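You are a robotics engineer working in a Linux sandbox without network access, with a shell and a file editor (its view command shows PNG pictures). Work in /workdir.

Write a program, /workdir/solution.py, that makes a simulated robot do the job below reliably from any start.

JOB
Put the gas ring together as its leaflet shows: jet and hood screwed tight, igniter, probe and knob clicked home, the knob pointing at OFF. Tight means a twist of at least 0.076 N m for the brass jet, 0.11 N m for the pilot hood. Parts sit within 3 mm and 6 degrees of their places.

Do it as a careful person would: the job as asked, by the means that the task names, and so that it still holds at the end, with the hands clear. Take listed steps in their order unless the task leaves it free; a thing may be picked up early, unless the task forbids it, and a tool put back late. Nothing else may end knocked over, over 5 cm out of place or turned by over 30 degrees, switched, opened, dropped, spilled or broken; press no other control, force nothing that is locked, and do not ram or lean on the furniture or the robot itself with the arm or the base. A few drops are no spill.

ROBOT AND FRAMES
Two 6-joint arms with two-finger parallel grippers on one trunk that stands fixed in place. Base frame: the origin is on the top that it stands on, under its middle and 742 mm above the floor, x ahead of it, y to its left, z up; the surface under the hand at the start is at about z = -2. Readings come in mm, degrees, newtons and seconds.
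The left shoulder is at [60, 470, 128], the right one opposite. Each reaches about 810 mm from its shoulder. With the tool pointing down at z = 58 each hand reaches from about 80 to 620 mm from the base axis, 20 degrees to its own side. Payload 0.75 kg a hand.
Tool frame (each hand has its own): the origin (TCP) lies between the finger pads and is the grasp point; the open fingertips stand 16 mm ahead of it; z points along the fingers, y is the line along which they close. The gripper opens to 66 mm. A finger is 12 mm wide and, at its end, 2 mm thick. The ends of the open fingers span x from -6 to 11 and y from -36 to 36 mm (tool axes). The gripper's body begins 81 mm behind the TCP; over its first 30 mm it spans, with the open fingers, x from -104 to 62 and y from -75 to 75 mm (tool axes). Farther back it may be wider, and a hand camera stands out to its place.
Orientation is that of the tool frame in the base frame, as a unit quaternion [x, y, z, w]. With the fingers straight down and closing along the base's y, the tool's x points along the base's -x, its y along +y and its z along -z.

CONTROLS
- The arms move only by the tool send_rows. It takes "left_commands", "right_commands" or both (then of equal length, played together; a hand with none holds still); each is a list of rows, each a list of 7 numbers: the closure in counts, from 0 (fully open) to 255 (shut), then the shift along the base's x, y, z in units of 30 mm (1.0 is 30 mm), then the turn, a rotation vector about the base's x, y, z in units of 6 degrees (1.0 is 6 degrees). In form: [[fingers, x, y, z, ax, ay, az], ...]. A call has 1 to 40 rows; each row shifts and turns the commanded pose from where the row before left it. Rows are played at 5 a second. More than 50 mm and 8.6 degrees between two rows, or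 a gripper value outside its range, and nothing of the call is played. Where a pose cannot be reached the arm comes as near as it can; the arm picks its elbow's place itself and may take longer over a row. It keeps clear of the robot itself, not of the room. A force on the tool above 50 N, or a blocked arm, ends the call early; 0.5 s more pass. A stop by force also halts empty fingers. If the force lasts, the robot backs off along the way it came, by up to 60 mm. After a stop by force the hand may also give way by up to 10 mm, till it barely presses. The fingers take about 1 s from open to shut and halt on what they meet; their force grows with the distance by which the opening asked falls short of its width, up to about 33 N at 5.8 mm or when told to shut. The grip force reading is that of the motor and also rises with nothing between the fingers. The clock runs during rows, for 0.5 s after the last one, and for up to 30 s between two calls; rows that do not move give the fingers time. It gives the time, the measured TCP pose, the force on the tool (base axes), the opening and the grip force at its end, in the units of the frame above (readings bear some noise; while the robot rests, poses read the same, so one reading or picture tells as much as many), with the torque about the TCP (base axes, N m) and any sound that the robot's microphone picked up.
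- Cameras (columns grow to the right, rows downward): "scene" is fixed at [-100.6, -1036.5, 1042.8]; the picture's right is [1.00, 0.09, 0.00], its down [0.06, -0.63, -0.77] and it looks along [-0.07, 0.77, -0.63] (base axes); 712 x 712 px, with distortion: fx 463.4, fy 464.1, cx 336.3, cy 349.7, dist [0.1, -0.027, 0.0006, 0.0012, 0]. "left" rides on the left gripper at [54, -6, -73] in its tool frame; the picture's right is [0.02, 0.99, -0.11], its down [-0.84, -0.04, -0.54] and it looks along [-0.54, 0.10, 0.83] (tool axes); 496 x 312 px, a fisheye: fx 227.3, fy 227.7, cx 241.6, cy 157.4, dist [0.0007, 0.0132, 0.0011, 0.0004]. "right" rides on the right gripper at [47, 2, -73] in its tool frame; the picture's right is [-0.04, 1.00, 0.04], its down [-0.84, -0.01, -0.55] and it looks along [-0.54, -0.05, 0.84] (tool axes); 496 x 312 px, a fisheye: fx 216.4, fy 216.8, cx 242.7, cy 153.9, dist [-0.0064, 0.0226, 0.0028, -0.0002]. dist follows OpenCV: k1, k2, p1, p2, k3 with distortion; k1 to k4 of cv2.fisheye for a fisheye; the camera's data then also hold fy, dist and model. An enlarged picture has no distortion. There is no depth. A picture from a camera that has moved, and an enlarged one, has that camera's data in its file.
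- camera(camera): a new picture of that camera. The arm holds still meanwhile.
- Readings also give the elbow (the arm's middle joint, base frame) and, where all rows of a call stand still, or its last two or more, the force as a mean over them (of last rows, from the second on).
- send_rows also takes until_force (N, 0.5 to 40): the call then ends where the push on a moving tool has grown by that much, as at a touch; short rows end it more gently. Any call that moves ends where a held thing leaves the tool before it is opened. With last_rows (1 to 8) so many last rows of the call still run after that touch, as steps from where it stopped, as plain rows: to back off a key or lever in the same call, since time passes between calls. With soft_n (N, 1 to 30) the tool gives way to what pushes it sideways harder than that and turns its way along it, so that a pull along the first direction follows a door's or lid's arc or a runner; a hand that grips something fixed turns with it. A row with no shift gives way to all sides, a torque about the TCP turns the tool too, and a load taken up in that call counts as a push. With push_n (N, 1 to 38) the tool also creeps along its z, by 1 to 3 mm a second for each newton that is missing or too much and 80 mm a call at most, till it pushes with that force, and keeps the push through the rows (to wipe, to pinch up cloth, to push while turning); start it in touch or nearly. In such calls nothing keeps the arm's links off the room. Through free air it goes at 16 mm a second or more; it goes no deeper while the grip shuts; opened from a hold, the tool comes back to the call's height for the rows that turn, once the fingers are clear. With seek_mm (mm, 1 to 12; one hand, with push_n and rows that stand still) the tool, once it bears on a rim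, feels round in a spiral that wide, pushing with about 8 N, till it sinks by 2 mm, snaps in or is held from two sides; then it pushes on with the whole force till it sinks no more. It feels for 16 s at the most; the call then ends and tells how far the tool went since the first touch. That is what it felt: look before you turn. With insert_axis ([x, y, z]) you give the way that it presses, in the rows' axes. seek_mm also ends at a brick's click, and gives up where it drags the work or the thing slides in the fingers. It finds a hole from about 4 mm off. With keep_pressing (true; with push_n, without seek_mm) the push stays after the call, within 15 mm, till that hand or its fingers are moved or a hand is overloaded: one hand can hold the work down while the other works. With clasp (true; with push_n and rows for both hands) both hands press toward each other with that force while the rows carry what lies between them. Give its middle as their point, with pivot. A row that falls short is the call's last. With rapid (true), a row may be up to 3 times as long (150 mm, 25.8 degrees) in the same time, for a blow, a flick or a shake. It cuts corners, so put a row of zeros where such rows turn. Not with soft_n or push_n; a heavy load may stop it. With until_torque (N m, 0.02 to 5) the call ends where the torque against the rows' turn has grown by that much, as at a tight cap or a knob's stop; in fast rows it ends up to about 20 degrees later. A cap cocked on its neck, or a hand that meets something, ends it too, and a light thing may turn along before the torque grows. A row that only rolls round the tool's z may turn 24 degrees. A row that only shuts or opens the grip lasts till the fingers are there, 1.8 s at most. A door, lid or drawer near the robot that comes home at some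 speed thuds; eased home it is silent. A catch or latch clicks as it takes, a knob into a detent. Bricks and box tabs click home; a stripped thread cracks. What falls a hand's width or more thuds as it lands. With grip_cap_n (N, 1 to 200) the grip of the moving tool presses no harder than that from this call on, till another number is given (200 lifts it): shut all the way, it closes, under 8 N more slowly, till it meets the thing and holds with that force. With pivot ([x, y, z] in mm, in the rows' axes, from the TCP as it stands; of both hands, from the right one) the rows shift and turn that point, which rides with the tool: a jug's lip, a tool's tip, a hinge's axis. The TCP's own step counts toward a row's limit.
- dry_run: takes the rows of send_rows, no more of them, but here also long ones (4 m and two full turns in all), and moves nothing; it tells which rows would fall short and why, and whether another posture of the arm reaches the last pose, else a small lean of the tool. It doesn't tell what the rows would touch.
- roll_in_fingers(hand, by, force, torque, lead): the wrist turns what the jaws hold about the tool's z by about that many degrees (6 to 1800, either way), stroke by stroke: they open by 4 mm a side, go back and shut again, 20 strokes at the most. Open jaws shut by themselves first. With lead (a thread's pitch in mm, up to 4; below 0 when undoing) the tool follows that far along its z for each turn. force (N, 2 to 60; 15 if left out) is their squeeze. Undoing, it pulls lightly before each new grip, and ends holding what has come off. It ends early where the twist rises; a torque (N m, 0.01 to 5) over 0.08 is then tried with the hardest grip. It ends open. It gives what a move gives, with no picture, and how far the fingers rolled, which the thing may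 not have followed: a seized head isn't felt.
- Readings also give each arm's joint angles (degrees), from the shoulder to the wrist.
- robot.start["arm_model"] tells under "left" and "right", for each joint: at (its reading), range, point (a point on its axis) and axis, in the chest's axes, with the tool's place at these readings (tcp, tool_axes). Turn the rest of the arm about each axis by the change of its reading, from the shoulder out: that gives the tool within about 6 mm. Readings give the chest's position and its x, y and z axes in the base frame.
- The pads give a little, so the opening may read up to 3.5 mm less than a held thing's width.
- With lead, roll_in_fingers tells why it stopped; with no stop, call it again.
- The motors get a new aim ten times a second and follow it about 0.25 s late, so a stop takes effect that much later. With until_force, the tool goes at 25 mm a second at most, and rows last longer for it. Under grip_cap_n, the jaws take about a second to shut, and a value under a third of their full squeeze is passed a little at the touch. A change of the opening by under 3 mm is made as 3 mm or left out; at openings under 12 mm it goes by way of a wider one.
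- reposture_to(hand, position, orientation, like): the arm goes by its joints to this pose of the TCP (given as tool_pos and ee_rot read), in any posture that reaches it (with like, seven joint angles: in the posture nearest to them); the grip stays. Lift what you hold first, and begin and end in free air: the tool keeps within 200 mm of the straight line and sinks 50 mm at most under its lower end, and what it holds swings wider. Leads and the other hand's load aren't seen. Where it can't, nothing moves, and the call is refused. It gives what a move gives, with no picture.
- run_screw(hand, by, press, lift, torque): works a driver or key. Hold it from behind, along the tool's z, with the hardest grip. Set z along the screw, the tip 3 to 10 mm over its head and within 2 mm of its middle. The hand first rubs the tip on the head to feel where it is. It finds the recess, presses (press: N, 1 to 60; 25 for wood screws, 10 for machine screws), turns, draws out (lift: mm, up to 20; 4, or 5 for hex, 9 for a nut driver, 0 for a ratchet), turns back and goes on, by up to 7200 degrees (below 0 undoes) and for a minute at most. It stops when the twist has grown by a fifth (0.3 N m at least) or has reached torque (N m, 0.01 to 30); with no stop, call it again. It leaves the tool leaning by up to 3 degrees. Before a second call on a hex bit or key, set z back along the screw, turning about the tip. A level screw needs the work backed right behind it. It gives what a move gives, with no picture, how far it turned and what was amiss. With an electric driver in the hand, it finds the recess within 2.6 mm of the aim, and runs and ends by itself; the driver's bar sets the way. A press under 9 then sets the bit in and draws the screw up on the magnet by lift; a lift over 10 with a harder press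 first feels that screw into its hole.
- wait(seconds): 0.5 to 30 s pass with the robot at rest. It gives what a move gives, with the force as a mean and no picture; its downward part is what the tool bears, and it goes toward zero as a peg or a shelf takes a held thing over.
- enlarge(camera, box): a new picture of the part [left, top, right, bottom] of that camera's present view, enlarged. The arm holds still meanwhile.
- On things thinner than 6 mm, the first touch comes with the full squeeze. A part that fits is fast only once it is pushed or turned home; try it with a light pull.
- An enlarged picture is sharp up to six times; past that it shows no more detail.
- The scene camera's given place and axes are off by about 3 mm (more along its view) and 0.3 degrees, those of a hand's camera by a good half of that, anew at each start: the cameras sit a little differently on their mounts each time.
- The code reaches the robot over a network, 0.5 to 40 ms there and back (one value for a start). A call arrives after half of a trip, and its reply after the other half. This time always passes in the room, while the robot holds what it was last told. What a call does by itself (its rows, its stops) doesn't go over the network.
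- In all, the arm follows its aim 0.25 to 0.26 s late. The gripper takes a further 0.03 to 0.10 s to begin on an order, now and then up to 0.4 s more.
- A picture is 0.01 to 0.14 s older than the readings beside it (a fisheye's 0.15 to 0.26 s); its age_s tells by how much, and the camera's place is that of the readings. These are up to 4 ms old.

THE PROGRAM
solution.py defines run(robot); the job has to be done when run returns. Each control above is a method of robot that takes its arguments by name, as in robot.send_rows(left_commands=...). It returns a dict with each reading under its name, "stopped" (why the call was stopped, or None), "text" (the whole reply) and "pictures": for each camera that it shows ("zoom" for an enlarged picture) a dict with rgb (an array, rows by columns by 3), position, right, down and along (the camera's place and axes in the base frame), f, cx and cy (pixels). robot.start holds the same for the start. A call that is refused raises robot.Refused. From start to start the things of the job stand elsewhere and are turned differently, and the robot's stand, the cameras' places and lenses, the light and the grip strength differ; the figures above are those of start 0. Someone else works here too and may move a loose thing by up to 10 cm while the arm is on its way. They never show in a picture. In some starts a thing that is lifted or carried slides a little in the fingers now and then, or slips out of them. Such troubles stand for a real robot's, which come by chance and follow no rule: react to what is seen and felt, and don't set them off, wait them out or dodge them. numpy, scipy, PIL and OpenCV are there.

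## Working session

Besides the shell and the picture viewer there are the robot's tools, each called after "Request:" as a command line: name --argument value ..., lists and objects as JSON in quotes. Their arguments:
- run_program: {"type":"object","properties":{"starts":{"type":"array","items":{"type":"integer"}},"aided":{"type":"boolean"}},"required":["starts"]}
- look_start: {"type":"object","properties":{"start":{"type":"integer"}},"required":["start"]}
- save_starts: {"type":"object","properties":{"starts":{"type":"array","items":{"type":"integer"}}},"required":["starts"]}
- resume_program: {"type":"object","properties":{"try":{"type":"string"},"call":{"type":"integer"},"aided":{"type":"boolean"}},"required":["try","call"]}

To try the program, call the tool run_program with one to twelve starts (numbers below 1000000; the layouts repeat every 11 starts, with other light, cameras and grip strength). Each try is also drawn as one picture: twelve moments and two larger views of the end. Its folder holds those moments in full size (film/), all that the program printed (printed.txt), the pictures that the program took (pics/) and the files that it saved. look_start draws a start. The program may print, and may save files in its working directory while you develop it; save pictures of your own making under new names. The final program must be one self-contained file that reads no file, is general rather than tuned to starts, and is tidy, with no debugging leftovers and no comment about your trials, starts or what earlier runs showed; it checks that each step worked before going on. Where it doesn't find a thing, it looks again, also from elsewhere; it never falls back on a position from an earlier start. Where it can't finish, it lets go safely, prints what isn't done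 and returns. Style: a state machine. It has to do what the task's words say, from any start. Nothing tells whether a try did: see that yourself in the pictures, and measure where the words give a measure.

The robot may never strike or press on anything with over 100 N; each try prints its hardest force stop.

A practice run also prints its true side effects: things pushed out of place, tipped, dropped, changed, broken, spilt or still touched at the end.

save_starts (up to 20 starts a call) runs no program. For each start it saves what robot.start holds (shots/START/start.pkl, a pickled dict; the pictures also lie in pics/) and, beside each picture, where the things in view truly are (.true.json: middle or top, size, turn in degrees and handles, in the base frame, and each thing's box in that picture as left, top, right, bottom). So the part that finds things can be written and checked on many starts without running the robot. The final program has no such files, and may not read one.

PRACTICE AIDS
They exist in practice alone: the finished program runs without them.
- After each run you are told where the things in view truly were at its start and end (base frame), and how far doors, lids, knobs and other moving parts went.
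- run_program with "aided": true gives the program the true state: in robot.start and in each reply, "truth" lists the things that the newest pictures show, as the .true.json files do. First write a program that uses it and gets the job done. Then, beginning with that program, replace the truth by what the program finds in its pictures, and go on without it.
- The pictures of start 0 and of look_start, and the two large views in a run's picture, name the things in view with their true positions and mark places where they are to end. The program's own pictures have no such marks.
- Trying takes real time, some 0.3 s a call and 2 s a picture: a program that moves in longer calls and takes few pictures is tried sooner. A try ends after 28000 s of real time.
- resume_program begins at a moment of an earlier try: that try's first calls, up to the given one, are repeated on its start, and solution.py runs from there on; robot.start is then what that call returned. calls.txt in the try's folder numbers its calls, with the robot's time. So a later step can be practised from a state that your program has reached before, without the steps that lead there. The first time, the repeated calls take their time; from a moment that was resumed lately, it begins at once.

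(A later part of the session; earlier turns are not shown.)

```bash
cd /workdir && cat src/c_vision.py src/d_arm.py
```

```text
# ------------------------------------------------------------------ vision

Fit = namedtuple("Fit", "pose score information")


def spread(pose, frame, shifts, degrees):
    """Covariance, in a thing's own axes, of errors given in the axes of a frame."""
    A = np.kron(np.eye(2), pose[:3, :3].T @ frame[:3, :3]) * np.r_[shifts, np.multiply(degrees, DEG)]
    return A @ A.T


class Picture:
    """An enlarged (pinhole) picture of a hand camera."""

    def __init__(self, data, arm):
        self.arm, self.camera_read = arm, camera_pose(data)
        self.f, self.centre = data["f"], np.array([data["cx"], data["cy"]])
        self.rgb = data["rgb"]
        self.smooth = cv2.GaussianBlur(self.rgb.astype(np.float32) + 25, (0, 0), 0.8)
        self.fingers = finger_shape(arm.width)
        self.update()

    def update(self):
        """Take the camera's pose from the arm's present calibration."""
        arm = self.arm
        self.tool = arm.tool_at(solve(arm.shoulder, self.camera_read @ inv(arm.given_mount)))
        self.camera = self.tool @ arm.mount
        self.view = inv(self.camera)

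    def project(self, points):
        X = apply(self.view, points)
        return self.f * X[..., :2] / np.maximum(X[..., 2:], 1e-3) + self.centre

    def shows(self, points, screens=()):
        """Which points lie in the picture and are hidden neither by the fingers nor by a (shape, pose) screen."""
        pixels = self.project(points)
        shown = (pixels > 3).all(1) & (pixels < np.array(self.rgb.shape[1::-1]) - 4).all(1)
        for shape, pose in [(self.fingers, self.tool), *screens]:
            back = inv(pose)
            shown[shown] = ~shape.hides((back @ self.camera)[:3, 3], apply(back, points[shown]), 0.4)
        return shown

    def samples(self, shape, pose, screens=()):
        """The visible edge points of a shape, their pixels and their normals in the picture."""
        eye = (inv(pose) @ self.camera)[:3, 3]
        points, directions, seen = shape.outline(eye)
        pixels = self.project(apply(pose, points))
        tangents = self.project(apply(pose, points + 0.01 * directions)) - pixels
        length = norm(tangents, axis=1)
        seen &= length * norm(points - eye, axis=1) > 0.002 * self.f
        seen[seen] = ~shape.hides(eye, points[seen], -0.08)
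        seen[seen] = self.shows(apply(pose, points[seen]), screens)
        return points[seen], pixels[seen], tangents[seen, ::-1] * (-1, 1) / length[seen, None]

    def edges_near(self, pixels, normals, reach):
        """Offsets and strengths of the picture's edges along each normal."""
        steps = np.arange(-reach - 2, reach + 3)
        colour = 0
        for aside in range(-2, 3):
            at = (pixels + aside * normals[:, ::-1] * (1, -1))[:, None] + steps[:, None] * normals[:, None]
            colour += cv2.remap(self.smooth, at.astype(np.float32), None, cv2.INTER_LINEAR, borderMode=cv2.BORDER_REPLICATE)
        contrast = norm(np.log(colour[:, 3:-1] / colour[:, 1:-3]), axis=2)
        slope = norm(colour[:, 2:] - colour[:, :-2], axis=2)
        a, b, c = slope[:, :-2], slope[:, 1:-1], slope[:, 2:]
        peak = (b > a) & (b >= c) & (contrast > 0.05)
        offsets = steps[2:-2] + np.where(peak, 0.5 * (a - c) / np.minimum(a - 2 * b + c, -1e-9), 0)
        return offsets, peak * contrast ** 2 / (contrast ** 2 + 0.15 ** 2)

    def fit(self, shape, prior, covariance, start=None, screens=(), reach=12):
        """Draw a shape's edges onto the picture's, by soft matches that are narrowed step by step."""
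        pose, pull = prior if start is None else start, inv(covariance)
        stages = ((reach, reach / np.array([2, 2, 3, 3, 4])), (6, (2.5, 2, 1.5, 1.5, 1.2)), (3, (1, 0.9, 0.8, 0.8)))
        for span, sigmas in stages:
            points, pixels, normals = self.samples(shape, pose, screens)
            if len(points) < 8:
                return Fit(prior, 0.0, pull)
            offsets, strength = self.edges_near(pixels, normals, span)
            for sigma in sigmas:
                gaps = offsets - ((self.project(apply(pose, points)) - pixels) * normals).sum(1, keepdims=True)
                match = strength * np.exp(-0.5 * (gaps / sigma) ** 2)
                total = match.sum(1) + 1e-9
                weight = total / (total + 0.15)
                T = self.view @ pose
                X = apply(T, points)
                slope = (np.c_[normals, -(normals * X[:, :2]).sum(1) / X[:, 2]] * self.f / X[:, 2:]) @ T[:3, :3]
                J = np.c_[slope, np.cross(points, slope)] / sigma
                information = J.T @ (J * weight[:, None]) + pull
                push = J.T @ (weight * (match * gaps).sum(1) / total / sigma) - pull @ log(inv(prior) @ pose)
                pose = pose @ exp(np.linalg.solve(information, push))
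        return Fit(pose, weight.sum() / (len(weight) + 4), information)

    CELL = 3

    @cached_property
    def edge_maps(self):
        """Coarse maps of edge strength for twelve directions."""
        gx, gy = (cv2.Sobel(np.log(self.smooth), cv2.CV_32F, i, 1 - i) / 4 for i in (1, 0))
        a, b, power = (gx * gx - gy * gy).sum(2), 2 * (gx * gy).sum(2), (gx * gx + gy * gy).sum(2) + 1e-9
        maps = []
        for k in np.arange(12, dtype=np.float32) * np.pi / 6:
            edge = np.maximum((a * np.cos(k) + b * np.sin(k)) / power, 0) ** 3 * power / (power + 0.12 ** 2)
            edge = cv2.dilate(edge, np.ones((self.CELL, self.CELL)))[::self.CELL, ::self.CELL]
            maps.append(cv2.GaussianBlur(edge, (0, 0), 0.7))
        return np.array(maps)

    def search(self, shape, poses, reach_mm, screens=()):
        """Slide a shape's outlines over the picture; gives (score, pose) for each pose, the best first."""
        r = min(int(reach_mm * self.f / norm((poses[0] - self.camera)[:3, 3]) / self.CELL) + 1, 90)
        maps = np.pad(self.edge_maps, ((0, 0), (r, r + 1), (r, r + 1)))
        found = []
        for pose in poses:
            _, pixels, normals = self.samples(shape, pose, screens)
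            votes = np.zeros((2 * r + 1, 2 * r + 1), np.float32)
            directions = np.round(np.arctan2(normals[:, 1], normals[:, 0]) * 12 / np.pi).astype(int) % 12
            for (x, y), k in zip(np.round(pixels / self.CELL).astype(int), directions):
                votes += maps[k, y:y + 2 * r + 1, x:x + 2 * r + 1]
            step = (np.array(np.unravel_index(votes.argmax(), votes.shape))[::-1] - r) * self.CELL
            depth = apply(self.view @ pose, [shape.middle])[0, 2]
            found.append((votes.max() / (len(pixels) + 10), shift(*self.camera[:3, :2] @ step * depth / self.f) @ pose))
        return sorted(found, key=lambda item: -item[0])


def camera_pose(data):
    T = shift(*data["position"])
    T[:3, :3] = Rotation.from_matrix(np.c_[data["right"], data["down"], data["along"]]).as_matrix()
    return T
# -------------------------------------------------------------------- arms

SLACK = np.array([0.2, 0.9, 0.45, 0.18, 0.28, 0.18]) * DEG  # half the joints' friction band
STIFFNESS = np.array([100.0, 205, 200, 30, 100, 6]) * 1000  # N mm per radian


class Arm:
    """One arm with its gripper and camera.

    q holds the joint angles as read, aim those that are commanded.  The true
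    angles differ from q by constant offsets, which calibration finds.
    """

    def __init__(self, robot, side):
        self.robot, self.side = robot, side
        start = robot.start
        self.shoulder = np.add(start["arm_model"][side]["point"][1], np.round(start["chest position"]))
        self.offsets, self.stand = np.zeros(6), np.eye(4)
        self.mounts_read = []
        self.calm = True
        self.closure = 0.0
        self.sounds = []
        self.note(start)
        self.aim = self.q
        self.lens = start["pictures"][side]
        self.mount = self.given_mount = inv(self.tool) @ camera_pose(self.lens)

    def note(self, reply):
        T = shift(*reply[self.side + "_tool_pos"])
        T[:3, :3] = Rotation.from_quat(reply[self.side + "_ee_rot"]).as_matrix()
        self.q = solve(self.shoulder, T)
        self.width = reply[self.side + "_width"]
        self.force = np.array(reply[self.side + "_ft_force"])
        self.torque = np.array(reply[self.side + "_ft_torque"])
        self.sounds += [word for word in ("click", "thud", "crack") if word in reply["text"]]

    def tool_at(self, q):
        return self.stand @ links(self.shoulder, q + self.offsets)[1]

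    @property
    def tool(self):
        return self.tool_at(self.q)

    def joints(self, T):
        return solve(self.shoulder, inv(self.stand) @ T) - self.offsets

    def strain(self, T):
        """A cost of tool poses: infinite out of reach, high near the joints' limits."""
        q = self.joints(T)
        room = np.minimum(q - LOWER_LIMITS, UPPER_LIMITS - q) / DEG
        return np.where(room.min(-1) < 0, np.inf, np.clip(1 - room / 15, 0, 1).sum(-1))

    def picture(self, point=None, radius=0.0):
        """A picture of the ball of that radius round a point, or the widest one."""
        if not self.calm:
            self.note(self.robot.wait(seconds=0.5))
            self.calm = True
        centre, half = np.zeros(2), 1.0
        if point is not None:
            X = apply(inv(self.tool @ self.mount), [point])[0]
            centre, half = X[:2] / max(X[2], 20), np.clip(radius * norm(X) / max(X[2], 20) ** 2, 0.2, 1.0)
        ends = np.clip(centre, (half - 1.5, -0.72), (1.5 - half, 0.72)) + [(-half, 0), (half, 0)]
        r = norm(ends, axis=1, keepdims=True) + 1e-9
        (left, y0), (right, y1) = ends * np.arctan(r) / r * self.lens["f"] + (self.lens["cx"], self.lens["cy"])
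        rows, columns = self.lens["rgb"].shape[:2]
        y = np.clip((y0 + y1) / 2, 8, rows - 8)
        frame = [float(v) for v in (max(left, 0), y - 8, min(right, columns), y + 8)]
        data = self.robot.enlarge(camera=self.side, box=frame)["pictures"]["zoom"]
        self.mounts_read.append(log(inv(links(self.shoulder, self.q)[1]) @ camera_pose(data)))
        return Picture(data, self)

    def play(self, aims, **options):
        """Command these joint angles one after the other."""
        rows = []
        for aim in aims:
            A, B = links(self.shoulder, [self.aim, aim])[1]
            step = np.r_[(B - A)[:3, 3] / 30, log(B @ inv(A))[3:] / (6 * DEG)]
            n = int(max(norm(step[:3]) / 1.65, norm(step[3:]) / 1.42)) + 1
            rows += [[self.closure, *(step / n).round(5).tolist()]] * n
            self.aim = aim
        for i in range(0, len(rows), 40):
            reply = self.robot.send_rows(**{self.side + "_commands": rows[i:i + 40]}, **options)
            self.note(reply)
            self.calm = False
            if reply["stopped"]:
                self.aim = self.q
                raise Trouble(f"the {self.side} arm was stopped: {reply['stopped']}")

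    def rest(self):
        self.play([self.aim])

    def set_jaws(self, opening):
        self.closure = float(np.clip(255 * (1 - opening / 66), 0, 255))

    def jaws(self, opening):
        self.set_jaws(opening)
        self.rest()

    def follow(self, path):
        """Go through joint angles in free air, leading each joint by its friction."""
        aims, q, lead = [], self.q, np.clip(self.aim - self.q, -SLACK, SLACK)
        for goal in path:
            lead = np.clip(lead + 5 * (goal - q), -SLACK, SLACK)
            aims.append(goal + lead)
            q = goal
        self.play(aims + aims[-1:])
        self.aim = np.clip(self.aim, self.q - SLACK, self.q + SLACK)

    def line(self, start, end, pace):
        """Joint angles along a straight line between two tool poses."""
        move = log(inv(start) @ end)
        n = int(max(norm(move[:3]) / pace, norm(move[3:]) / (8 * DEG))) + 1
        return self.joints(np.array([start @ exp(move * k / n) for k in range(1, n + 1)]))

    def glide(self, T, pace=15):
        self.follow(self.line(self.tool, T, pace))

    def nudge(self, step, twist, tip):
        """Shift the command, and turn it about the point tip (tool frame)."""
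        J = jacobian(self.shoulder, self.q + self.offsets)
        self.play([self.aim + np.linalg.solve(J, np.r_[step - np.cross(twist, self.tool[:3, :3] @ tip), twist])])

    def creep(self, goal, way, tip, pace=(2, 10), gain=0.5, patience=7):
        """Go along the unit vector way to a tool pose in short steps that keep the point tip on its line.

        Ends early when the arm stays behind its steps by patience mm.  Gives the distance that is left.
        """
        behind = 0.0
        error = (goal - self.tool)[:3] @ np.r_[tip, 1]
        while error @ way > 0.6 and behind < patience:
            left = error @ way
            step = min(np.clip(0.35 * left, *pace), max(left, 1.0))
            self.nudge(gain * (error - left * way) + step * way, 0.7 * gain * log(goal @ inv(self.tool))[3:], tip)
            error = (goal - self.tool)[:3] @ np.r_[tip, 1]
            behind = max(0.0, behind + step - 1.3 * (left - error @ way))
        return error @ way
```

```bash
cd /workdir && cat src/e_plan.py src/f_job.py
```

```text
# ---------------------------------------------------------------- planning

STAND_OFF = 42.0  # of the hand before it goes in for a grasp
REACH = 590.0  # from the shoulder to the wrist, while travelling


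class Terrain:
    """A height map of the table, with copies that are grown sideways by rising margins."""

    CELL, CORNER, SIZE = 2.0, np.array([-200, -760]), np.array([520, 800])

    def __init__(self, floor, hulls):
        heights = np.full(self.SIZE, floor, np.float32)
        for hull in sorted(hulls, key=lambda corners: corners[:, 2].max()):
            cv2.fillConvexPoly(heights, cv2.convexHull(self.cells(hull)[:, ::-1].copy()), hull[:, 2].max())
        self.maps = np.array([cv2.dilate(heights, cv2.getStructuringElement(cv2.MORPH_ELLIPSE, (n, n))).ravel()
                              for n in (1, 3, 5, 9, 17)])

    @classmethod
    def cells(cls, points):
        return np.clip(np.round((points[..., :2] - cls.CORNER) / cls.CELL), 0, cls.SIZE - 1).astype(np.int32)

    def crowding(self, points):
        """A cost for each cloud of points: 0 with ample room, infinite in collision."""
        index = self.cells(points) @ (self.SIZE[1], 1)
        touched = sum((points[..., 2] < heights[index]).any(-1) for heights in self.maps)
        return np.array([0, 0.4, 1.5, 3, 6, np.inf])[touched]


def hold_costs(arm, tools, opening, lift, terrain):
    """What it costs to take or leave a part at each of these tool poses."""
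    lean = angle_deg(tools[..., :3, 2], -UP)
    glance = angle_deg((tools @ arm.mount)[..., :3, 2], -UP)
    cost = arm.strain(tools) + arm.strain(tools @ shift(z=-STAND_OFF)) / 2 + arm.strain(shift(z=lift) @ tools) / 2
    cost += np.where(lean > 56, np.inf, lean / 25 + (lean / 35) ** 2) + np.maximum(glance - 40, 0) / 15
    able = np.isfinite(cost)
    cost[able] += terrain.crowding(apply(tools[able], hand_skin(opening)))
    return cost


def raised(arm, T, height):
    """The tool pose lifted to at least that height, and drawn in as far as the arm's reach demands."""
    T = shift(z=max(0, height - T[2, 3])) @ T
    wrist = T[:3, 3] - HAND * T[:3, 2] - arm.shoulder
    excess = max(0, 1 - np.sqrt(REACH ** 2 - wrist[2] ** 2) / norm(wrist[:2]))
    return shift(*-excess * wrist[:2]) @ T


def find_path(arm, goal, terrain, load):
    """Joint angles that take the hand, and the points load (tool frame), up, over and down to a pose."""
    start = arm.tool
    skin = np.vstack([hand_skin(20)[::2], hand_skin(66)[::2], load])
    low = min(start[2, 3], goal[2, 3])
    for height in np.arange(low, max(low, 300) + 1, 20):
        a, b = (raised(arm, T, height) if height > T[2, 3] else T for T in (start, goal))
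        qa, qb = arm.joints(a), arm.joints(b)
        n = int(max(norm((b - a)[:3, 3]) / 38, abs(qb - qa).max() / (8 * DEG))) + 1
        over = qa + np.r_[(np.arange(n) + 0.5) / n, 1][:, None] * (qb - qa)
        points = apply(arm.tool_at(np.linspace(qa, qb, 3 * n + 1)), skin)
        if terrain.crowding(points - 12 * UP).max() < 1:
            break
    up = arm.line(start, a, 25) if a is not start else []
    down = arm.line(b, goal, 25) if b is not goal else []
    return [*up, *over, *down]


def viewpoints(arm, point, distances, terrain):
    """Tool poses, clear of everything, from which the camera sees a point over its fingers."""
    cameras = np.array([shift(*point) @ rz(heading) @ ry(180 - slant) @ rz(roll) @ shift(z=-distance) @ rx(-12)
                        for heading in range(0, 360, 45) for slant in (12, 30, 46)
                        for roll in range(0, 360, 45) for distance in distances])
    tools = cameras @ inv(arm.mount)
    tools = tools[(arm.strain(tools) < 0.6) & (angle_deg(tools[:, :3, 2], -UP) < 48)]
    return tools[terrain.crowding(apply(tools, hand_skin(66)[::3]) - 25 * UP) == 0]


def varied(arm, tools, count):
    """Some of these tool poses whose joint angles differ widely, in the order of the wrist's roll."""
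    q = arm.joints(tools) * (2, 2, 2, 1.5, 1.5, 0.8)
    gap = norm(q - arm.q * (2, 2, 2, 1.5, 1.5, 0.8), axis=1)
    chosen = []
    for _ in range(min(count, len(tools))):
        chosen.append(gap.argmax())
        gap = np.minimum(gap, norm(q - q[chosen[-1]], axis=1))
    return tools[sorted(chosen, key=lambda i: -q[i, 5] * np.copysign(1, arm.q[5]))]


def calibrate(arms, sightings, body):
    """Find the arms' joint offsets and camera mounts from sightings of the body.

    A sighting is (picture, pose of the nominal body in its camera's frame, information).
    Gives the body's pose and scale, and the root mean square of the weighted residuals.
    """
    noise = np.diag(np.r_[[0.25] * 3, [0.06 * DEG] * 3] ** 2)
    weights = [inv(np.linalg.cholesky(inv(information) + noise)) for _, _, information in sightings]
    sigma = np.r_[[2.5 * DEG] * 6, [2.0] * 3, [0.25 * DEG] * 3, [1.5] * 3, [0.5 * DEG] * 3]
    for arm in arms:
        arm.given_mount = exp(np.mean(arm.mounts_read, axis=0))
    heading = np.arctan2(body[1, 0], body[0, 0])

    def adopt(x):
        for arm, errors in zip(arms, x[5:].reshape(2, 18) * sigma):
            arm.offsets, arm.mount = errors[:6], arm.given_mount @ exp(errors[6:12])
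            arm.stand = shift(*arm.shoulder) @ exp(errors[12:]) @ shift(*-arm.shoulder)
        return shift(*(body[:2, 3] + 40 * x[:2]), 10 * x[2]) @ turn(2, heading + 0.2 * x[3]), 1 + 0.06 * x[4]

    def residuals(x):
        pose, scale = adopt(x)
        out = []
        for (picture, seen, _), weight in zip(sightings, weights):
            picture.update()
            expected = picture.view @ pose
            expected[:3, 3] /= scale
            out.append(weight @ log(inv(seen) @ expected))
        return np.r_[np.ravel(out), x]

    best = least_squares(residuals, np.zeros(41), loss="soft_l1", f_scale=2.0).x
    return *adopt(best), np.sqrt(np.mean(residuals(best) ** 2))
# ----------------------------------------------------------------- the job

WORLD = np.eye(4)

# A step of the leaflet: the part, the part that carries it, and its seat on that one.
Step = namedtuple("Step", "name base seat")
STEPS = [
    Step("jet", "body", shift(z=DECK + 14.78)),
    Step("igniter", "body", shift(-BUSH, -BUSH, DECK + 8.53)),
    Step("probe", "body", shift(BUSH, -BUSH, DECK + 8.53)),
    Step("collar", "body", shift(z=DECK + 5.7)),
    Step("dish", "body", shift(z=DECK)),
    Step("cross", "collar", shift(z=28.3)),
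    *[Step("head", "cross", shift(*peg)) for peg in circle(PEG, 16.74, 4)],
    Step("hood", "cross", shift(z=36.3)),
    *[Step("support", "body", socket) for socket in SOCKETS],
    Step("knob", "body", shift(*SPINDLE, DECK + 3.64) @ rz(90)),
]
FIXTURES = [np.vstack([circle(radius, 0, 16, centre), circle(radius, height, 16, centre)])
            for centre, radius, height in (((0, 0), 24, 900), ((0, 0), 46, 40), ((60, 470), 72, 170), ((60, -470), 72, 170))]


class Part:
    def __init__(self, kind, pose):
        self.kind, self.pose = kind, pose


class Job:
    def __init__(self, robot):
        self.robot = robot
        self.arms = [Arm(robot, "left"), Arm(robot, "right")]
        self.body = None
        self.loose = []
        self.mounted = {}  # step index: pose on the body
        self.obstacles = list(FIXTURES)
        self.arm = self.part = self.grasp = None
        self.parked = set()
        self.set_scale(1.0)

    def set_scale(self, scale):
        self.scale, self.kinds, self.body_shape = scale, make_kinds(scale), body_shape().scaled(scale)
        self.rebuild()

    def rebuild(self):
        self.assembly = self.body_shape.scaled(1)
        for i, pose in self.mounted.items():
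            self.assembly.join(self.kinds[STEPS[i].name].shape, pose)

    def base_of(self, i):
        return next((k for k in self.mounted if STEPS[k].name == STEPS[i].base), None)

    def seat_of(self, i):
        seat = STEPS[i].seat.copy()
        seat[:3, 3] *= self.scale
        return self.body @ self.mounted.get(self.base_of(i), WORLD) @ seat

    def screens(self, without=None):
        return [(self.assembly, self.body)] + [(p.kind.shape, p.pose) for p in self.loose if p is not without]

    def terrain(self, without=None):
        hulls = [apply(pose, hull) for shape, pose in self.screens(without) for hull in shape.hulls]
        floor = self.body[2, 3]
        if without is not None:
            floor = min(floor, apply(without.pose, without.kind.shape.corners)[:, 2].min())
        return Terrain(floor, hulls + self.obstacles)

    # ---- moving

    def park(self, arm):
        side = np.sign(arm.shoulder[1])
        arm.follow(find_path(arm, shift(290, 490 * side, 230) @ DOWN, self.terrain(), np.zeros((0, 3))))
        self.parked.add(arm)

    def travel(self, arm, goal):
        for other in self.arms:
            if other is not arm and other not in self.parked:
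                self.park(other)
        self.parked.discard(arm)
        if self.grasp is None:
            arm.follow(find_path(arm, goal, self.terrain(), np.zeros((0, 3))))
        else:
            arm.follow(find_path(arm, goal, self.terrain(self.part), apply(inv(self.grasp), self.part.kind.skin)))

    # ---- looking

    def sight_body(self, arm, reach):
        picture = arm.picture(apply(self.body, [(32, 0, DECK)])[0], 150)
        poses = [self.body @ rz(a) @ shift(z=z) for a in (-6, -3, 0, 3, 6) for z in (-12, 0, 12)]
        start = picture.search(self.assembly, poses, reach)[0][1]
        return picture, picture.fit(self.assembly, start, spread(start, WORLD, [20] * 3, [8] * 3))

    def see_target(self, arm, i):
        """Measure the body and the part that carries a seat from where the hand is."""
        screens = [] if self.grasp is None else [(self.part.kind.shape, arm.tool @ inv(self.grasp))]
        picture = arm.picture(self.seat_of(i)[:3, 3], 85)
        start = picture.search(self.assembly, [self.body], 10, screens)[0][1]
        fit = picture.fit(self.assembly, self.body, spread(self.body, WORLD, (3, 3, 0.4), (0.05, 0.05, 0.6)), start, screens, 8)
        print("   body", round(fit.score, 2), log(inv(self.body) @ fit.pose) / np.r_[1, 1, 1, DEG, DEG, DEG])
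        self.body = level(fit.pose)
        base = self.base_of(i)
        if base is not None:
            pose = self.body @ self.mounted[base]
            screens += [(self.kinds[STEPS[k].name].shape, self.body @ T) for k, T in self.mounted.items() if k != base]
            fit = picture.fit(self.kinds[STEPS[base].name].shape, pose, spread(pose, WORLD, (1, 1, 0.1), (0.1, 0.1, 1.5)), None, screens, 8)
            print("   base", round(fit.score, 2), log(inv(pose) @ fit.pose) / np.r_[1, 1, 1, DEG, DEG, DEG])
            self.mounted[base] = inv(self.body) @ fit.pose
            self.rebuild()

    def see_held(self, arm, shifts, degrees):
        shape = self.part.kind.shape
        picture = arm.picture(apply(arm.tool @ inv(self.grasp), [shape.middle])[0], shape.radius + 14)
        pose = picture.tool @ inv(self.grasp)
        start = picture.search(shape, [pose], 6)[0][1]
        arm_of = exp(np.r_[apply(self.grasp, [PAD])[0], 0, 0, 0])
        lever = np.eye(6)
        lever[:3, 3:] = np.cross(np.eye(3), arm_of[:3, 3])
        fit = picture.fit(shape, pose, lever @ spread(pose, picture.tool, shifts, degrees) @ lever.T, start)
        new = inv(fit.pose) @ picture.tool
        print("   held", round(fit.score, 2), round(arm.width, 1), log(inv(new @ shift(*PAD)) @ self.grasp @ shift(*PAD)) / np.r_[1, 1, 1, DEG, DEG, DEG])
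        self.grasp = new

    def see_loose(self, arm, part, reach):
        shape = part.kind.shape
        picture = arm.picture(apply(part.pose, [shape.middle])[0], shape.radius + reach)
        poses = [part.pose @ rz(a) for a in ((0,) if len(part.kind.turns) > 4 else (0, -4, 4, -8, 8))]
        screens = self.screens(part)
        start = picture.search(shape, poses, reach, screens)[0][1]
        fit = picture.fit(shape, part.pose, spread(part.pose, WORLD, (15, 15, 1.5), (0.3, 0.3, 10)), start, screens)
        print("   loose", round(fit.score, 2), log(inv(part.pose) @ fit.pose) / np.r_[1, 1, 1, DEG, DEG, DEG])
        part.pose = fit.pose
        return fit.score

    # ---- states

    def calibrate(self):
        sightings = []
        for arm in self.arms:
            middle = apply(self.body, [(32, 0, DECK)])[0]
            terrain = Terrain(100, self.obstacles)
            tools = viewpoints(arm, middle, (200, 260), terrain)
            if len(tools) < 40:
                tools = viewpoints(arm, middle, (220, 280, 340, 400), terrain)
            for T in varied(arm, tools, 7):
                self.travel(arm, T)
                picture, fit = self.sight_body(arm, 50)
                print("  cal", arm.side, len(tools), round(fit.score, 2), arm.q / DEG)
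                if fit.score > 0.5:
                    sightings.append((picture, picture.view @ fit.pose, fit.information))
        self.body, scale, error = calibrate(self.arms, sightings, self.body)
        self.set_scale(scale)
        print("calibrated", scale, error, log(self.body), [a.offsets / DEG for a in self.arms])
        return self.plan

    def stops(self, part):
        """Places where a part can be left for a new grasp."""
        if part.kind.name == "support":
            return [(self.seat_of(i), i) for i, step in enumerate(STEPS) if step.name == "support" and i not in self.mounted]
        heights = self.terrain(part).maps[0].reshape(Terrain.SIZE)
        room = cv2.distanceTransform((heights < self.body[2, 3] + 1).astype(np.uint8), cv2.DIST_L2, 5) * Terrain.CELL
        spots = box(range(100, 420, 10), range(-120, 121, 10), [self.body[2, 3]])
        far = np.max([norm(spots[:, :2] - arm.shoulder[:2], axis=1) for arm in self.arms], axis=0)
        room = room[tuple(Terrain.cells(spots).T)]
        merit = np.minimum(room, 55) - np.maximum(far - 530, 0) / 3
        found = []
        for _ in range(3):
            k = merit.argmax()
            if room[k] > 12 + part.kind.opening / 2:
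                found += [(shift(*spots[k]) @ rz(a), None) for a in ((0,) if len(part.kind.turns) > 4 else (0, 135))]
            merit[norm(spots - spots[k], axis=1) < 50] = -np.inf
        return found

    def holds(self, part, pose, terrain):
        kind = part.kind
        tools = pose @ kind.turns[:, None] @ kind.grasps
        costs = np.array([hold_costs(arm, tools, kind.opening, kind.hover, terrain) for arm in self.arms])
        return costs.min(1) + kind.costs / 2, costs.argmin(1)

    def plan(self):
        todo = [i for i in range(len(STEPS)) if i not in self.mounted]
        if not todo:
            return None
        name = STEPS[todo[0]].name
        todo = [i for i in todo if STEPS[i].name == name]
        part = self.part if self.part in self.loose else min((p for p in self.loose if p.kind.name == name), key=lambda p: p.pose[0, 3])
        step = max(todo, key=lambda i: self.seat_of(i)[1, 3])
        terrain = self.terrain(part)
        take, turns = self.holds(part, part.pose, terrain)
        finish = self.holds(part, self.seat_of(step), terrain)[0]
        if name in ("jet", "hood"):
            finish[:, part.kind.grasps[:, 2, 2] > -0.999] = np.inf
        options = [(take + finish, self.seat_of(step), step)]
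        if options[0][0].min() > 7:
            for pose, index in self.stops(part):
                leave = self.holds(part, pose, terrain)[0]
                options.append((take + leave + (leave + finish).min() + 5, pose, index))
        costs, self.target, self.step = min(options, key=lambda option: option[0].min())
        side, style = np.unravel_index(costs.argmin(), costs.shape)
        print("PLAN", name, [round(o[0].min(), 1) for o in options], self.arms[side].side, self.step, "lean", round(angle_deg(part.kind.grasps[style, :3, 2], -UP)))
        if not np.isfinite(costs.min()):
            raise Trouble(f"no way to grasp the {name}")
        self.arm, self.part, self.style = self.arms[side], part, style
        self.intent = part.kind.turns[turns[side, style]] @ part.kind.grasps[style]
        return self.approach

    def approach(self):
        arm, part = self.arm, self.part
        arm.set_jaws(part.kind.opening)
        self.travel(arm, part.pose @ self.intent @ shift(z=-STAND_OFF))
        self.see_loose(arm, part, 20)
        arm.glide(part.pose @ self.intent @ shift(z=8 - STAND_OFF))
        self.see_loose(arm, part, 8)
        return self.take

    def take(self):
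        arm, part = self.arm, self.part
        goal = part.pose @ self.intent
        left = arm.creep(goal, goal[:3, 2], PAD, (3, 12))
        print("   at part", round(left, 1), log(inv(goal) @ arm.tool) / np.r_[1, 1, 1, DEG, DEG, DEG])
        arm.jaws(0)
        self.grasp = inv(part.pose) @ arm.tool
        miss = log(inv(self.intent) @ self.grasp)
        self.grasp = self.intent @ exp(miss * (1, 0, 1, 0, 1, 0))
        self.see_held(arm, (1.5, 1, 0.5), (0.5, 1, 1))
        arm.creep(shift(z=part.kind.depth + 6) @ arm.tool, UP, PAD, (6, 8), patience=25)
        return self.carry

    def carry(self):
        arm, kind = self.arm, self.part.kind
        tools = self.target @ kind.turns @ self.intent
        costs = hold_costs(arm, tools, kind.opening, kind.hover, self.terrain(self.part))
        self.turn = kind.turns[np.argmin(costs + 0.1 * abs(arm.joints(tools)[:, 5] - arm.q[5]))]
        self.travel(arm, shift(z=kind.hover) @ self.target @ self.turn @ self.grasp)
        return self.seat

    def seat(self):
        arm, kind = self.arm, self.part.kind
        for attempt in range(3):
            self.see_held(arm, (2, 0.5, 1), (0.5, 3, 0.5) if kind.name != "dish" else (4, 4, 2))
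            if self.step is not None:
                self.see_target(arm, self.step)
                self.target = self.seat_of(self.step)
            goal, foot = self.target @ self.turn @ self.grasp, inv(self.grasp)[:3, 3]
            depth = kind.depth if self.step is not None else 2
            arm.glide(shift(z=kind.hover - 3) @ goal)
            arm.creep(shift(z=depth) @ goal, -UP, foot, (2, 6))
            print("   entry", apply(inv(self.target) @ arm.tool, [foot])[0], log(arm.tool @ inv(goal))[3:] / DEG, arm.force)
            left = arm.creep(shift(z=-4) @ goal, -UP, foot, (2.5, 4), 0.2) - 4
            print("   down", round(left, 1), apply(inv(self.target) @ arm.tool, [foot])[0], arm.force, arm.sounds)
            if left < depth - 1.5 or kind.name in ("jet", "hood") or self.step is None:
                break
            arm.glide(shift(z=kind.hover) @ goal)
        return self.fasten if self.step is not None else self.release

    def fasten(self):
        return self.release

    def release(self):
        arm, part = self.arm, self.part
        part.pose = arm.tool @ inv(self.grasp) if self.step is not None else level(arm.tool @ inv(self.grasp))
        arm.follow([arm.q])
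        arm.jaws(min(part.kind.opening, arm.width + 14))
        self.grasp = None
        arm.creep(arm.tool @ shift(z=-STAND_OFF), -arm.tool[:3, 2], PAD, (10, 12), patience=25)
        if self.step is not None:
            self.see_target(arm, self.step)
            self.see_loose(arm, part, 8)
            print("   result", log(inv(self.seat_of(self.step) @ self.turn) @ part.pose) / np.r_[1, 1, 1, DEG, DEG, DEG])
            if part.kind.name != "support" or self.step == max((i for i in range(11, 15) if i not in self.mounted), key=lambda i: self.seat_of(i)[1, 3]):
                self.loose.remove(part)
                self.mounted[self.step] = inv(self.body) @ self.seat_of(self.step)
                self.rebuild()
        return self.plan


def level(T):
    """The pose set upright."""
    return shift(*T[:3, 3]) @ turn(2, np.arctan2(T[1, 0], T[0, 0]))


def run(robot):
    job = Job(robot)
    state = job.calibrate
    while state:
        state = state()
```

```bash
cd /workdir && cat dev/hooks.py dev/exp1.py tools/build.py tools/ed.py tools/mont.py
```

```text
import sys,pickle,os,re,time,traceback,json
sys.path.insert(0,'/workdir/dev')
import main
from main import *
np.set_printoptions(precision=2,suppress=True,linewidth=200)
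N=[0]
def draw(pic,shape,pose,screens=(),im=None,col=(0,255,255)):
    if im is None: im=np.ascontiguousarray((255*(pic.rgb/255)**.6).astype(np.uint8))
    P,u,n=pic.samples(shape,pose,screens);t=n[:,::-1]*(1,-1)
    for a,b in zip(u-1.5*t,u+1.5*t): cv2.line(im,tuple(np.round(a*16).astype(int)),tuple(np.round(b*16).astype(int)),col,1,cv2.LINE_AA,4)
    return im
def hook_fits():
    old=Picture.fit;os.makedirs('fits',exist_ok=True)
    def fit(self,shape,prior,cov,start=None,screens=(),*a,**k):
        r=old(self,shape,prior,cov,start,screens,*a,**k);who=sys._getframe(1).f_code.co_name
        im=draw(self,shape,r.pose,screens);N[0]+=1
        cv2.putText(im,'%d %s %.2f'%(N[0],who,r.score),(4,22),0,.8,(255,255,0),2)
        cv2.imwrite('fit%03d.jpg'%N[0],im[...,::-1]);print('#%d'%N[0],end='')
        return r
    Picture.fit=fit
NAMES={'air collar':('collar',18.6),'burner dish':('dish',11.2),'burner cross':('cross',21.3),'burner head':('head',8.9),'pan support':('support',43.5),'brass jet':('jet',7.5),'pilot hood':('hood',6.9),'spark igniter':('igniter',26.7),'flame probe':('probe',26.7),'gas knob':('knob',10.9)}
def truth_of(start):
    import glob
    seen={}
    for f in glob.glob(f'/workdir/shots/{start}/pics/*.true.json'):
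        d=json.load(open(f));d=d if isinstance(d,list) else d.get('things',d)
        for t in d: seen[(t['name'],tuple(round(x) for x in t['centre']))]=t
    return list(seen.values())
def load_truth(job,things,parts=True):
    for t in things:
        T=shift(*t['centre'])@rz(t['yaw']);s=job.scale
        if t['name']=='gas ring body':
            if not parts: job.body=T@shift(-32.6,-7.5,-27.1)
        elif t['name'] in NAMES and parts:
            n,h=NAMES[t['name']];job.loose.append(Part(job.kinds[n],T@shift(20.6*s*(n=='support'),0,-h*s)@rz(90*(n=='knob'))))
def extra(r):
    return [l for l in r['text'].split('\n') if not re.match('(time|left_|right_|chest|left joints|right joints)',l)]
class Spy:
    def __init__(s,robot,keep=True):
        s.r=robot;s.start=robot.start;s.Refused=robot.Refused;s.n=0;s.last=robot.start;s.f=open('rec.pkl','wb') if keep else None;s.dump(('start',{},robot.start))
    def dump(s,x):
        if s.f: pickle.dump(x,s.f);s.f.flush()
    def __getattr__(s,name):
        def call(**k):
            r=getattr(s.r,name)(**k);s.n+=1;s.dump((name,k,r))
            if name!='enlarge':
                s.last=r;e=extra(r)
                if e: print('      [%d %s]'%(s.n,name),e)
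            return r
        return call
def records(run):
    f=open(f'/workdir/runs/{run}/rec.pkl','rb')
    while True:
        try: yield pickle.load(f)
        except (EOFError,pickle.UnpicklingError): return
class Replay:
    Refused=RuntimeError
    def __init__(s,run): s.it=records(run);s.start=next(s.it)[2];s.n=0
    def __getattr__(s,name):
        def call(**k):
            n,_,r=next(s.it);s.n+=1;assert n==name,(n,name,s.n)
            return r
        return call
def which(robot):
    for s in range(20):
        d=pickle.load(open(f'/workdir/shots/{s}/start.pkl','rb'))
        if norm(np.subtract(d['left_tool_pos'],robot.start['left_tool_pos']))<1: return s
def quiet(f):
    def run(robot):
        out=sys.stdout;sys.stdout=open('log.txt','w',buffering=1)
        try: f(robot)
        except Exception: traceback.print_exc(file=sys.stdout)
        sys.stdout=out;print(''.join(l[:200] for l in open('log.txt').readlines()[-3:]))
    return run
import sys; sys.path.insert(0,'/workdir/dev')
from hooks import *
@quiet
def run(robot):
    hook_fits();robot=Spy(robot);job=Job(robot);tr=truth_of(0)
    load_truth(job,tr,False)
    job.calibrate();load_truth(job,tr+[dict(name='gas knob',centre=(494,41,9),yaw=-114)])
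    def fasten():
        arm=job.arm;n=job.part.kind.name;foot=inv(job.grasp)[:3,3]
        at=lambda:apply(inv(job.target)@arm.tool,[foot])[0]
        if n in('jet','hood'):
            for i in range(3):
                r=robot.roll_in_fingers(hand=arm.side,by=720,force=15,torque=0.15,lead=1.5);arm.note(r);arm.aim=arm.q
                print(r['time'],r['stopped'],at(),arm.q/DEG,arm.torque)
                if r['stopped']: break
        if n in('igniter','probe','knob'):
            for i in range(12):
                J=jacobian(arm.shoulder,arm.q);arm.play([arm.aim-J[2]*2.5/STIFFNESS]);print('   press',i,at(),arm.force,(arm.aim-arm.q)/DEG)
                if 'click' in arm.sounds or arm.force[2]>32: break
            arm.sounds=[]
        return job.release
    job.fasten=fasten
    state=job.plan
    while state and len(job.mounted)<2:
        print(state.__name__,robot.n,robot.last['time']);state=state()
import glob,sys
src='\n\n\n'.join(open(f).read().strip('\n') for f in sorted(glob.glob('/workdir/src/[a-z]_*.py')))+'\n'
open('/workdir/dev/main.py','w').write(src)
if 'final' in sys.argv: open('/workdir/solution.py','w').write(src)
compile(src,'main','exec');print(src.count('\n'),'lines')
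def sub(p,*pairs):
    p='/workdir/'+p;s=open(p).read()
    for a,b in zip(pairs[::2],pairs[1::2]):
        assert s.count(a)==1,(s.count(a),a)
        s=s.replace(a,b)
    open(p,'w').write(s)
def between(p,a,b,new):
    p='/workdir/'+p;s=open(p).read();i=s.index(a);j=s.index(b,i+1) if b else len(s)
    open(p,'w').write(s[:i]+new+s[j:])
import sys
from PIL import Image, ImageDraw
def mont(files,out='/workdir/pics/m.png',cols=3,size=None,rot=0):
    ims=[Image.open(f).convert('RGB') for f in files]
    if rot: ims=[i.rotate(rot,expand=True) for i in ims]
    if size: ims=[i.resize((size,int(i.height*size/i.width)),Image.LANCZOS) for i in ims]
    w=max(i.width for i in ims);h=max(i.height for i in ims)
    cols=min(cols,len(ims))
    W=Image.new('RGB',(cols*w,((len(ims)+cols-1)//cols)*h))
    d=ImageDraw.Draw(W)
    for k,i in enumerate(ims):
        W.paste(i,((k%cols)*w,(k//cols)*h))
        p=files[k].split('/')
        d.text(((k%cols)*w+2,(k//cols)*h+2),(p[-3] if len(p)>2 and p[-2]=='pics' else p[-2] if len(p)>1 else '')+' '+p[-1],fill=(255,255,0))
    W.save(out)
if __name__=='__main__':
    import argparse
    a=argparse.ArgumentParser();a.add_argument('f',nargs='+');a.add_argument('-c',type=int,default=3);a.add_argument('-s',type=int);a.add_argument('-r',type=int,default=0);a.add_argument('-o',default='/workdir/pics/m.png')
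    a=a.parse_args();mont(a.f,a.o,a.c,a.s,a.r)
```

View /workdir/start0/pics/000_scene.png

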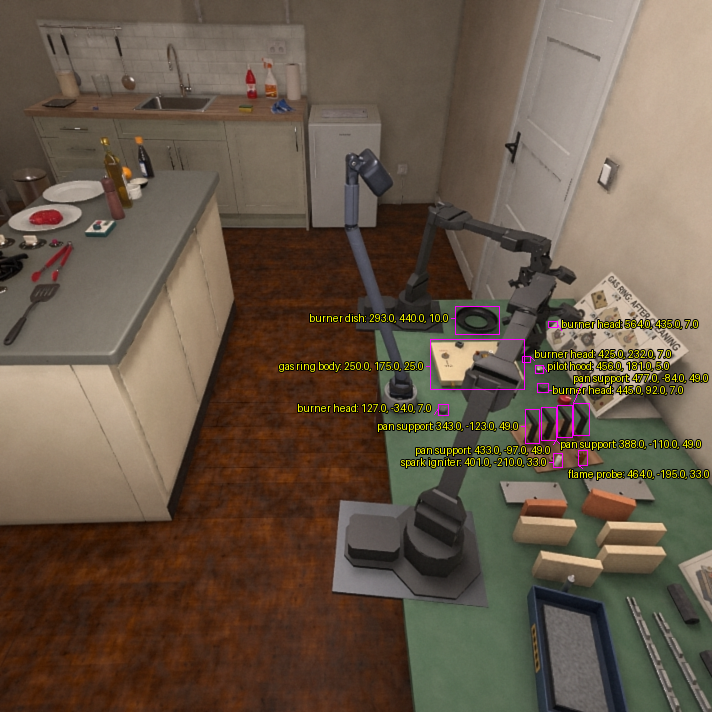

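```bash
cd /workdir && ls runs runs/016_start0 | head -80 && tail -60 runs/016_start0/log.txt | cut -c1-220 && python3 tools/mont.py runs/016_start0/fit0{17,19,20,30,31,32}.jpg -c 3 -s 500
```

```text
runs:
002_start0
003_start0
004_start0
005_start0
005_start17
005_start4
006_start0
006_start4
007_start0
008_start0
009_start0
010_start0
011_start0
012_start0
013_start0
014_start0
014_start1
014_start6
014_start8
015_start0
016_start0

runs/016_start0:
calls.txt
film
film.png
fit001.jpg
fit002.jpg
fit003.jpg
fit004.jpg
fit005.jpg
fit006.jpg
fit007.jpg
fit008.jpg
fit009.jpg
fit010.jpg
fit011.jpg
fit012.jpg
fit013.jpg
fit014.jpg
fit015.jpg
fit016.jpg
fit017.jpg
fit018.jpg
fit019.jpg
fit020.jpg
fit021.jpg
fit022.jpg
fit023.jpg
fit024.jpg
fit025.jpg
fit026.jpg
fit027.jpg
fit028.jpg
fit029.jpg
fit030.jpg
fit031.jpg
fit032.jpg
fits
log.txt
pics
printed.txt
rec.pkl
solution.py
#17   held 0.75 15.8 [-0.    0.21 -0.09  0.3   0.08  0.01]
carry 64 110.7
seat 65 113.0
#18   held 0.77 15.8 [-0.12 -0.01  0.22 -0.12  0.05 -0.  ]
#19   body 0.76 [0.13 0.07 0.04 0.01 0.   0.  ]
   entry [0.58 0.29 7.27] [-0.01  0.01  0.24] [ 1.7 -1.5  3.7]
   down 2.0 [ 0.61 -0.32  1.97] [-2.8  3.3 23.8] []
fasten 79 122.2
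      [80 roll_in_fingers] ['fingers rolled: 0.0', 'strokes: 0', 'stopped: the grip shut on nothing']
136.2 the grip shut on nothing [-1.32 -0.8   5.78] [-51.75   6.84 111.13   1.11  61.92 174.25] [ 0.21  0.05 -0.07]
release 80 136.2
#20   body 0.72 [-0.    0.22  0.02 -0.01  0.01  0.01]
#21   loose 0.73 [-0.22  1.74 -2.75  0.19 -0.54  4.65]
   result [  0.27   0.03   3.    -0.07   0.15 -19.72]
plan 91 143.5
PLAN igniter [np.float64(9.2), np.float64(5.0), np.float64(5.0), np.float64(5.0)] right None lean 0
approach 91 143.5
#22   loose 0.7 [ 4.69  1.86  0.27 -0.08 -0.03 -0.  ]
#23   loose 0.68 [ 0.06  0.18  0.25  0.06 -0.06  0.06]
take 99 159.9
   at part -1.6 [ 1.23  0.82  1.57  0.12  0.18 -0.5 ]
#24   held 0.64 10.0 [-0.31 -0.19  0.28  0.14  0.26  0.01]
carry 114 170.9
seat 115 175.5
#25   held 0.66 10.0 [-0.12 -0.05  0.31  0.02  0.15  0.  ]
   entry [-0.4  -0.66  1.16] [-0.67  0.03 -0.08] [ 2.6 10.7 -0.5]
   down 0.4 [0.14 1.18 0.4 ] [2.2 9.5 8.4] []
release 124 181.7
plan 132 187.8
PLAN igniter [np.float64(0.0)] left 1 lean 0
approach 132 187.8
#26   loose 0.71 [-0.46  0.41  0.74 -0.19  0.11  0.05]
#27   loose 0.66 [-0.32  0.43  0.03 -0.    0.09 -0.14]
take 139 199.6
   at part 19.2 [  0.19  -0.3  -19.22   0.33   0.09   0.1 ]
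#28   held 0.7 10.0 [-0.34  0.09 -0.17  0.23 -0.11  0.  ]
carry 149 206.8
seat 150 213.4
#29   held 0.7 9.9 [-0.28 -0.08  0.44 -0.26  0.1  -0.  ]
#30   body 0.72 [ 0.11 -0.46  0.34 -0.01 -0.01  0.01]
   entry [ 0.06 -0.34  5.52] [ 0.39  0.43 -0.08] [ 6.9 -7.5  0.6]
   down 0.1 [-0.29  0.75  0.09] [ 2.6 -4.4 11.3] []
fasten 161 220.5
   press 0 [-0.38  0.72  0.09] [ 0.7 -1.3 10.3] [ 0.05  0.64  0.61  0.02 -0.22 -0.17]
   press 1 [-0.38  0.72  0.09] [ 3.9 -4.3 14.8] [ 0.05  0.89  0.8   0.   -0.22 -0.17]
   press 2 [-0.43  0.71 -0.01] [ 0.2 -1.7 13.1] [ 0.02  1.2   0.88  0.02 -0.07 -0.21]
      [165 send_rows] ['heard: snap']
   press 3 [-0.1   0.89 -0.8 ] [ 4.5 -4.5 11.8] [ 0.08  1.39  0.98 -0.    0.08 -0.1 ]
   press 4 [-0.2  0.9 -0.8] [ 5.9 -6.7 21.4] [ 0.06  1.63  1.19 -0.02  0.07 -0.16]
   press 5 [-0.24  0.99 -0.79] [ 5.4 -5.9 21.5] [ 0.05  1.94  1.29 -0.    0.2  -0.19]
   press 6 [-0.16  1.02 -0.79] [ 4.5 -5.1 21.6] [-0.02  2.17  1.51  0.1   0.16 -0.26]
   press 7 [-0.16  1.02 -0.89] [ 5.5 -5.1 26.1] [-0.02  2.41  1.69  0.09  0.18 -0.26]
   press 8 [-0.32  0.79 -2.19] [ 4.9 -4.9 24. ] [-0.    2.66  1.59 -0.02  0.6  -0.2 ]
   press 9 [-0.32  0.79 -2.49] [ 9.8 -9.8 27.6] [-0.    2.88  1.75 -0.03  0.66 -0.2 ]
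   press 10 [-0.32  0.79 -2.59] [ 8.1 -7.6 27.2] [-0.    3.12  1.93 -0.05  0.68 -0.2 ]
   press 11 [-0.55  0.76 -2.98] [10.1 -9.7 29. ] [ 0.02  3.42  1.97 -0.16  0.92 -0.13]
release 173 229.2
#31   body 0.59 [ 0.06  0.22 -0.05 -0.01  0.01  0.01]
#32   loose 0.51 [ 1.04 -0.49  1.02 -1.04 -0.06  3.07]
   result [ 0.98  0.3  -1.92  0.17 -0.23  3.05]
```

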